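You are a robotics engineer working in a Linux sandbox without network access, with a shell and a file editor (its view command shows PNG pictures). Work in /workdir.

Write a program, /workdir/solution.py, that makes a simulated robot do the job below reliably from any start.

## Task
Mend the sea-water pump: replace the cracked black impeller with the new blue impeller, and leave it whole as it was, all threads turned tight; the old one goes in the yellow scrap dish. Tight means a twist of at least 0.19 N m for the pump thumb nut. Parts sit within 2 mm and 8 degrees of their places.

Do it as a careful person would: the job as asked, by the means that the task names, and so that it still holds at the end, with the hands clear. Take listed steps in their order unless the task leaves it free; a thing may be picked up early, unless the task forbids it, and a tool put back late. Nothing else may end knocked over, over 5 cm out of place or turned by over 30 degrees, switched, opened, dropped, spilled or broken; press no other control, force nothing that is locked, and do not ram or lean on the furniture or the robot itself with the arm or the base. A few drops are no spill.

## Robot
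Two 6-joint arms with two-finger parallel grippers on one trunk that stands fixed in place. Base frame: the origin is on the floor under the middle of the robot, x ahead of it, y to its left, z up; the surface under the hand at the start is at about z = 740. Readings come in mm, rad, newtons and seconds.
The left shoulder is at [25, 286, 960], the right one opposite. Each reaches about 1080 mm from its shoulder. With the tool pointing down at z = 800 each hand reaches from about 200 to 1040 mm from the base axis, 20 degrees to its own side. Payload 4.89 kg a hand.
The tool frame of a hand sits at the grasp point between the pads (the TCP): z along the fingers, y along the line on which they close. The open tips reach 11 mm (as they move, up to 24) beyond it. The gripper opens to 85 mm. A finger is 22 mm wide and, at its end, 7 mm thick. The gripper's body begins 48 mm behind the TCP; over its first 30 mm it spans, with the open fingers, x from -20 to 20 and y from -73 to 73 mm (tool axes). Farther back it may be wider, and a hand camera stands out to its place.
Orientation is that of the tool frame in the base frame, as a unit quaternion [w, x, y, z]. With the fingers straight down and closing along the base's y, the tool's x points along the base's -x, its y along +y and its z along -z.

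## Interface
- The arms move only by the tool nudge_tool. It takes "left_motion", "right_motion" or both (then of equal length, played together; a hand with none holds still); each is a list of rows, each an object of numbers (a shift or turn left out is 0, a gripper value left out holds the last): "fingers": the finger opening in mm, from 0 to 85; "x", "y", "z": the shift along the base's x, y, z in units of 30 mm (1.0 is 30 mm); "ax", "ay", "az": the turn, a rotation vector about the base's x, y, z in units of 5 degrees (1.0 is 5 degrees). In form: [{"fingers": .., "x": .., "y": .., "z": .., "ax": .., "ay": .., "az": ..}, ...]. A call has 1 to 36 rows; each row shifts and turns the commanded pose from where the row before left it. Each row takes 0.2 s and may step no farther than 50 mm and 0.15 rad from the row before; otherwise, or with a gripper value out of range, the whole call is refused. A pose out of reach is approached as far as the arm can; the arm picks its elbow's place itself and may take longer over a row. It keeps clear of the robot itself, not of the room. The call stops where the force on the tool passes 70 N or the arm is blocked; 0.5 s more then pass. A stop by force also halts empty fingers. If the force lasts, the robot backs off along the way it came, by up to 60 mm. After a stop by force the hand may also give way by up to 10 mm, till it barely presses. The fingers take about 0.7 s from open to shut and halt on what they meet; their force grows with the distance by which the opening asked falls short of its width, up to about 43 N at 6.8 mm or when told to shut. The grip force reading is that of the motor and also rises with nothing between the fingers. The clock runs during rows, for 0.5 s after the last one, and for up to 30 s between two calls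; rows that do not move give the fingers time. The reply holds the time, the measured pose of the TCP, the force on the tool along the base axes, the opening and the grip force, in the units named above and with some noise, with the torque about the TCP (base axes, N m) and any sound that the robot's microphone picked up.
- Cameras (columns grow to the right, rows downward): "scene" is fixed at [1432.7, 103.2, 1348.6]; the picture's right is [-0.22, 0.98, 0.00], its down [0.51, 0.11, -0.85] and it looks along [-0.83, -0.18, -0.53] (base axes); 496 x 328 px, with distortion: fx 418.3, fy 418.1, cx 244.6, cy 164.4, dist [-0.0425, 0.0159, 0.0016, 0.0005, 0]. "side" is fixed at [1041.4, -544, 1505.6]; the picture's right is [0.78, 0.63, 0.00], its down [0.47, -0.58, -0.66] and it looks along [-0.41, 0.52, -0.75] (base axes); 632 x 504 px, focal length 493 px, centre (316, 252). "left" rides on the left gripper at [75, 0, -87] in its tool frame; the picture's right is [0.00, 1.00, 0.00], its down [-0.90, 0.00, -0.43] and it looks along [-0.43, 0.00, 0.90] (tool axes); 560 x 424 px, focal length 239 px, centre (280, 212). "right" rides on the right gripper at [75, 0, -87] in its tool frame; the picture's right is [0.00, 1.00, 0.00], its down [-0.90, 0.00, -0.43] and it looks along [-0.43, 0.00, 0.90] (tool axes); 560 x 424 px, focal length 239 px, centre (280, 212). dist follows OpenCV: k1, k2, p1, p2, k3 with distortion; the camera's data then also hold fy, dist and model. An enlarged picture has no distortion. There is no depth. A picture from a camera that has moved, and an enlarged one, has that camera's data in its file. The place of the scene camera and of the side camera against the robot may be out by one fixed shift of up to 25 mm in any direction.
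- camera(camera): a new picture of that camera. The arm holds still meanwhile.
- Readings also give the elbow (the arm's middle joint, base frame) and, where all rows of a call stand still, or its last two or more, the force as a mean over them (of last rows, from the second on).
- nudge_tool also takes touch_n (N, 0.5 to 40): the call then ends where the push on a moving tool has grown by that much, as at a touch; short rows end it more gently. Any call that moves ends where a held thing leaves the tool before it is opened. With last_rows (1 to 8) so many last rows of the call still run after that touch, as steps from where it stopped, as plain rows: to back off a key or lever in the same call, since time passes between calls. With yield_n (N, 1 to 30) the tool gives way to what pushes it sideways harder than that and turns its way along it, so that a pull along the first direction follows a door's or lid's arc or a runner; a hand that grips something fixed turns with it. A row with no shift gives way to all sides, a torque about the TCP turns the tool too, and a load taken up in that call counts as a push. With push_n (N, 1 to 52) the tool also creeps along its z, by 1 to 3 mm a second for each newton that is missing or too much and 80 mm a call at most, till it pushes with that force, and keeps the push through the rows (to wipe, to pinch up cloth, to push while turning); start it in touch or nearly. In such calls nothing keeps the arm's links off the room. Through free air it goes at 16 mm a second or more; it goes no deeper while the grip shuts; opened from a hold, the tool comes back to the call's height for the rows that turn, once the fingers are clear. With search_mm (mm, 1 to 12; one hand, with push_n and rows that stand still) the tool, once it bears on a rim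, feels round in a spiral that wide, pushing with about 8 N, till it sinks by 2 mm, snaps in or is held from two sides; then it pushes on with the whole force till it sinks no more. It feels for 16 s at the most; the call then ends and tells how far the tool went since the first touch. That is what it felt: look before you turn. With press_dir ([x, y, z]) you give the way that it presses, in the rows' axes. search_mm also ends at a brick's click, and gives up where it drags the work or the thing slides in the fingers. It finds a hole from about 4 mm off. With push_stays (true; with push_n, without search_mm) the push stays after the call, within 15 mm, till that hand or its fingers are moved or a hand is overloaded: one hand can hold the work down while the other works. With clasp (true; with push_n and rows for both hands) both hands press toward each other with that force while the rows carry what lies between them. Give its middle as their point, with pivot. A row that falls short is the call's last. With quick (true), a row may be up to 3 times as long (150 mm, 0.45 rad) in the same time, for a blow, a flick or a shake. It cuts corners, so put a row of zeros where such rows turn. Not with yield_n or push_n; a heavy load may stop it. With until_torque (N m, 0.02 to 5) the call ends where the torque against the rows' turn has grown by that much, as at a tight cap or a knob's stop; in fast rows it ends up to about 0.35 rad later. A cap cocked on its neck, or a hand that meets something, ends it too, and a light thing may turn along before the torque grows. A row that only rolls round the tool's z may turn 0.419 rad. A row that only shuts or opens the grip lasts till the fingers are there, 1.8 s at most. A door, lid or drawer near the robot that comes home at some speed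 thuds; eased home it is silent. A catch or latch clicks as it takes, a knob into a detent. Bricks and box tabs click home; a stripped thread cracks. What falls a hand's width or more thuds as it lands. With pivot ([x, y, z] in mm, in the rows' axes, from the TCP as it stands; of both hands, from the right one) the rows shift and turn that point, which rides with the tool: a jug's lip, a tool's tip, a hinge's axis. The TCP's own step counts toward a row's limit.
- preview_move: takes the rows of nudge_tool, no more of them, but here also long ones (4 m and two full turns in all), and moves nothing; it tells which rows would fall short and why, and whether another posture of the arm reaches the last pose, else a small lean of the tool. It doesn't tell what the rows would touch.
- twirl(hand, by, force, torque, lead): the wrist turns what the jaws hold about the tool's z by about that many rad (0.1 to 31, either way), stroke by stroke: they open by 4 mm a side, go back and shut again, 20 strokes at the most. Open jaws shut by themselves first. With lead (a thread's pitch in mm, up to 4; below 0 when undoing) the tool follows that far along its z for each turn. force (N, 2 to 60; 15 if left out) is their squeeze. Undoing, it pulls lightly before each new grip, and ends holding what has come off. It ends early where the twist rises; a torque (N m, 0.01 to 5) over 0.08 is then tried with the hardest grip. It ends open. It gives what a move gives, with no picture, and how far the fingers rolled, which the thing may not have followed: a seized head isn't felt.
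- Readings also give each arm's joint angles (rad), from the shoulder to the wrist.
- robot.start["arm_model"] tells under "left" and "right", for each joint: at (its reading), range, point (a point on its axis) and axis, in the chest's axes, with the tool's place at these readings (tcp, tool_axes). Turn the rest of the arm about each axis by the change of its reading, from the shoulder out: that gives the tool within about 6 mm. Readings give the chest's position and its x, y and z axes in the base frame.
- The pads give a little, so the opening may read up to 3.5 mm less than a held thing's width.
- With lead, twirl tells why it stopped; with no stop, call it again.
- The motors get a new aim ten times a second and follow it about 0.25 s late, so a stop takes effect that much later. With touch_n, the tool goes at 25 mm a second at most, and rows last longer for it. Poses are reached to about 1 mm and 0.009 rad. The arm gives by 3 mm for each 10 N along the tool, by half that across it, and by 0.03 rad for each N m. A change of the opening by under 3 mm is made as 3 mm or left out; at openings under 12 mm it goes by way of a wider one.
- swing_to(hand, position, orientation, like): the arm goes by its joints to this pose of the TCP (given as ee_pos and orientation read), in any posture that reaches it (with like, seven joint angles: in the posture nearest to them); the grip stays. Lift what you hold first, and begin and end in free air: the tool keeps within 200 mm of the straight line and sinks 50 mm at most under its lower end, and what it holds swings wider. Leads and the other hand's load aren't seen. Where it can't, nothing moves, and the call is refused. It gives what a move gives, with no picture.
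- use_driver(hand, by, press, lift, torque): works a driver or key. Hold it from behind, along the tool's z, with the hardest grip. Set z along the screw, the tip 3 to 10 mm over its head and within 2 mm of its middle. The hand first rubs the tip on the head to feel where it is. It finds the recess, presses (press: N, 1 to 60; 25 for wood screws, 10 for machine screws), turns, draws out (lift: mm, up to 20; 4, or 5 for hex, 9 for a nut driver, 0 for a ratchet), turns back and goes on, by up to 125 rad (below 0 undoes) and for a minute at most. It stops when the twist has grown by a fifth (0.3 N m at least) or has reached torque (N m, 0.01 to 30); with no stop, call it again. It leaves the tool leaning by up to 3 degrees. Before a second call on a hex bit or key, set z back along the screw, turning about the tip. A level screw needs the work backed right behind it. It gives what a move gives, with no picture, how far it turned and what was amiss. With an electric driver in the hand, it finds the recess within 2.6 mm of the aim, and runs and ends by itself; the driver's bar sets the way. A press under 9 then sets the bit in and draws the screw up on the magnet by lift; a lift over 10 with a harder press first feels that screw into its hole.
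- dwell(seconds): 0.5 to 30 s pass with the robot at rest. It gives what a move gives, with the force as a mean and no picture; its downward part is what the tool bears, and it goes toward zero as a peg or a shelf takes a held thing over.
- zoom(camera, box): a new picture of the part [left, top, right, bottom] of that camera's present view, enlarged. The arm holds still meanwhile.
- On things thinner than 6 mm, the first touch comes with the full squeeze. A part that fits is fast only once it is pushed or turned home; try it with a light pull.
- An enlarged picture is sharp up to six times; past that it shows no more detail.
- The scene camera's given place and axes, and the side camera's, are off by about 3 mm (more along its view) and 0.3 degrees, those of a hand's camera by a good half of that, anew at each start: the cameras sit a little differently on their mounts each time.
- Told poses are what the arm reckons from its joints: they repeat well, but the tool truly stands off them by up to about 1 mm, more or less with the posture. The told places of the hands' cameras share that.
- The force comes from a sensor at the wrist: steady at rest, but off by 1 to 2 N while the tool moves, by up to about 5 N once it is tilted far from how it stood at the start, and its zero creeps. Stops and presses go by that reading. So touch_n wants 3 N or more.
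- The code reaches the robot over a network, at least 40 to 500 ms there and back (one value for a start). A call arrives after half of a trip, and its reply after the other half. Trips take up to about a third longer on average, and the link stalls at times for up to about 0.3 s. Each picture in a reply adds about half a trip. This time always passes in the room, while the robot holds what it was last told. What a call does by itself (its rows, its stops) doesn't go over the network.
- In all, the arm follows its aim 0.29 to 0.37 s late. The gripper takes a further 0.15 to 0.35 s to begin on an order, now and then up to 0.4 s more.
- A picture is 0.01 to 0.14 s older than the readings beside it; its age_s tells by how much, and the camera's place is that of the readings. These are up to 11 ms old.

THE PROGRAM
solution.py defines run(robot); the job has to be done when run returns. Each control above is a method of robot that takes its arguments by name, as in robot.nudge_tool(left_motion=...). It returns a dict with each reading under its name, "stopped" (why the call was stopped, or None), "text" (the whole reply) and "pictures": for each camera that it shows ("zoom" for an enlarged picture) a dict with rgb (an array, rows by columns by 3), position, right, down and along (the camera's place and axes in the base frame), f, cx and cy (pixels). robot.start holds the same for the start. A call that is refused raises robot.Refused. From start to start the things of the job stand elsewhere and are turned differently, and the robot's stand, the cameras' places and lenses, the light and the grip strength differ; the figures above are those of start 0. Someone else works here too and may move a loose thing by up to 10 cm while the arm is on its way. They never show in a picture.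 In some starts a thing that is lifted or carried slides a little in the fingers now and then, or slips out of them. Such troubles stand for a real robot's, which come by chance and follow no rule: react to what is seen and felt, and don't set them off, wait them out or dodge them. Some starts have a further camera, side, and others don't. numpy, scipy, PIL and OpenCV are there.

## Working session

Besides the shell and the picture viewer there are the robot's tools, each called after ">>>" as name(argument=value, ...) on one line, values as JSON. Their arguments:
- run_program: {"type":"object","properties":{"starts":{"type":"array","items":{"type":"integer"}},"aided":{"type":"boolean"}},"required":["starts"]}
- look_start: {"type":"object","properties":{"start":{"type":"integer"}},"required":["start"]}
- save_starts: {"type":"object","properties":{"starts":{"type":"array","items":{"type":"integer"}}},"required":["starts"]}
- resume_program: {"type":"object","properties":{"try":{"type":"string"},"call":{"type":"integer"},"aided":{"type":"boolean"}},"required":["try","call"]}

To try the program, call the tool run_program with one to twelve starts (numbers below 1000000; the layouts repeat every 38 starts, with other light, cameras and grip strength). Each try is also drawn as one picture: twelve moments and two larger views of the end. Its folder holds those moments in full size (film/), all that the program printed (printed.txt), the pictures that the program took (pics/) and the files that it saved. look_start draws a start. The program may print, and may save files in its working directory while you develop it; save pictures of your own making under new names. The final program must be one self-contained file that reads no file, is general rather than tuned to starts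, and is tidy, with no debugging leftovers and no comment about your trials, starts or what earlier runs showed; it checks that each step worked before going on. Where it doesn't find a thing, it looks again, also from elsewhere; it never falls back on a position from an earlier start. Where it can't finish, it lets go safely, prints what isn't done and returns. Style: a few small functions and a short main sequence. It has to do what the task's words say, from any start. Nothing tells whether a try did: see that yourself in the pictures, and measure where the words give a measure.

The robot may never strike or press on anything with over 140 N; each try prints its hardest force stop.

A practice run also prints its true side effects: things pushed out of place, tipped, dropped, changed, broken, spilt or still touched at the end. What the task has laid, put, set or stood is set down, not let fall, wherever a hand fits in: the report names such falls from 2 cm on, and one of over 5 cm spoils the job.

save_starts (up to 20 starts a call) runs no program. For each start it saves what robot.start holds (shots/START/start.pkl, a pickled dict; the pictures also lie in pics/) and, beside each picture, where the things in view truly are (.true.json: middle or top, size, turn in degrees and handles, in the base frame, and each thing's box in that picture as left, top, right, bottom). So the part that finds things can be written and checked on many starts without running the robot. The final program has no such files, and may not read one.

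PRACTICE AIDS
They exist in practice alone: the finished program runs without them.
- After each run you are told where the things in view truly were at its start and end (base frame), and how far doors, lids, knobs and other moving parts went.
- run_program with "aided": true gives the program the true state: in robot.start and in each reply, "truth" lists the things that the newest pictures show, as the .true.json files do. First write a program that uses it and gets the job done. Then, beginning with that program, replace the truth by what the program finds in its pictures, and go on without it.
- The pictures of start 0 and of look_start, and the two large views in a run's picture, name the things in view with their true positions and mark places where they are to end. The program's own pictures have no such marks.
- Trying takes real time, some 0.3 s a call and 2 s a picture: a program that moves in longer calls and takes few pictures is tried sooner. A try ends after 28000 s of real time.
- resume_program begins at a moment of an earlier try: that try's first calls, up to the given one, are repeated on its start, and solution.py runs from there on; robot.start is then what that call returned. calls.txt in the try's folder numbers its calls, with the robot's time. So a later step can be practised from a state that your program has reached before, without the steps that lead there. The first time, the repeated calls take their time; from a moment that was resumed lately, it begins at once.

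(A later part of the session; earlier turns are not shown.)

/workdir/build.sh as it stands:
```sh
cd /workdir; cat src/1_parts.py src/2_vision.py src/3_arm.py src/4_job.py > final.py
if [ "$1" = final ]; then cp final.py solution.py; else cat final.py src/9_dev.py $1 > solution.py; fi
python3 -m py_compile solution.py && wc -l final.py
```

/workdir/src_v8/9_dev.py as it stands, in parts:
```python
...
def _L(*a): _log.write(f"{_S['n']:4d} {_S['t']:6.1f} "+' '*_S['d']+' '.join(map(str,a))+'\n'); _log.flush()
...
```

```bash
cd /workdir && sh build.sh final && cmp solution.py runs/062_start523/solution.py && cmp solution.py runs/061_start500/solution.py && echo "identical to the tried file"; grep -c "open(\|pickle\|truth\|_L(" solution.py; tail -4 solution.py; for d in runs/061_start5* runs/062_start5*; do echo "$d slips=$(grep -c 'slipped out' $d/printed.txt 2>/dev/null) slid=$(grep -c 'has slid' $d/printed.txt 2>/dev/null) other=$(grep Trouble $d/printed.txt 2>/dev/null | grep -vc 'slipped out\|has slid') $(tail -1 $d/printed.txt 2>/dev/null)"; done
```

```text
1031 final.py
identical to the tried file
0
    while steps and job.attempt(*steps[0][1:]):
        del steps[0]
    job.attempt(job.withdraw)
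    print("Not done: " + ", ".join(step[0] for step in steps) + "." if steps else "The pump is mended.")
runs/061_start500 slips=0 slid=0 other=1 The pump is mended.
runs/061_start501 slips=0 slid=0 other=0 The pump is mended.
runs/061_start502 slips=3 slid=0 other=9 The pump is mended.
runs/061_start503 slips=0 slid=0 other=0 The pump is mended.
runs/061_start504 slips=0 slid=0 other=2 The pump is mended.
runs/061_start505 slips=0 slid=0 other=1 The pump is mended.
runs/061_start506 slips=0 slid=0 other=0 The pump is mended.
runs/061_start507 slips=2 slid=0 other=1 The pump is mended.
runs/061_start508 slips=0 slid=0 other=0 The pump is mended.
runs/061_start509 slips=0 slid=0 other=0 The pump is mended.
runs/061_start510 slips=2 slid=0 other=0 The pump is mended.
runs/061_start511 slips=0 slid=0 other=0 The pump is mended.
runs/062_start512 slips=0 slid=0 other=0 The pump is mended.
runs/062_start513 slips=0 slid=0 other=0 The pump is mended.
runs/062_start514 slips=0 slid=0 other=1 The pump is mended.
runs/062_start515 slips=0 slid=0 other=0 The pump is mended.
runs/062_start516 slips=0 slid=1 other=0 The pump is mended.
runs/062_start517 slips=0 slid=0 other=0 The pump is mended.
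runs/062_start519 slips=0 slid=2 other=0 The pump is mended.
runs/062_start520 slips=1 slid=2 other=0 The pump is mended.
runs/062_start521 slips=4 slid=0 other=2 The pump is mended.
runs/062_start522 slips=0 slid=0 other=0 The pump is mended.
runs/062_start523 slips=2 slid=3 other=0 The pump is mended.
```

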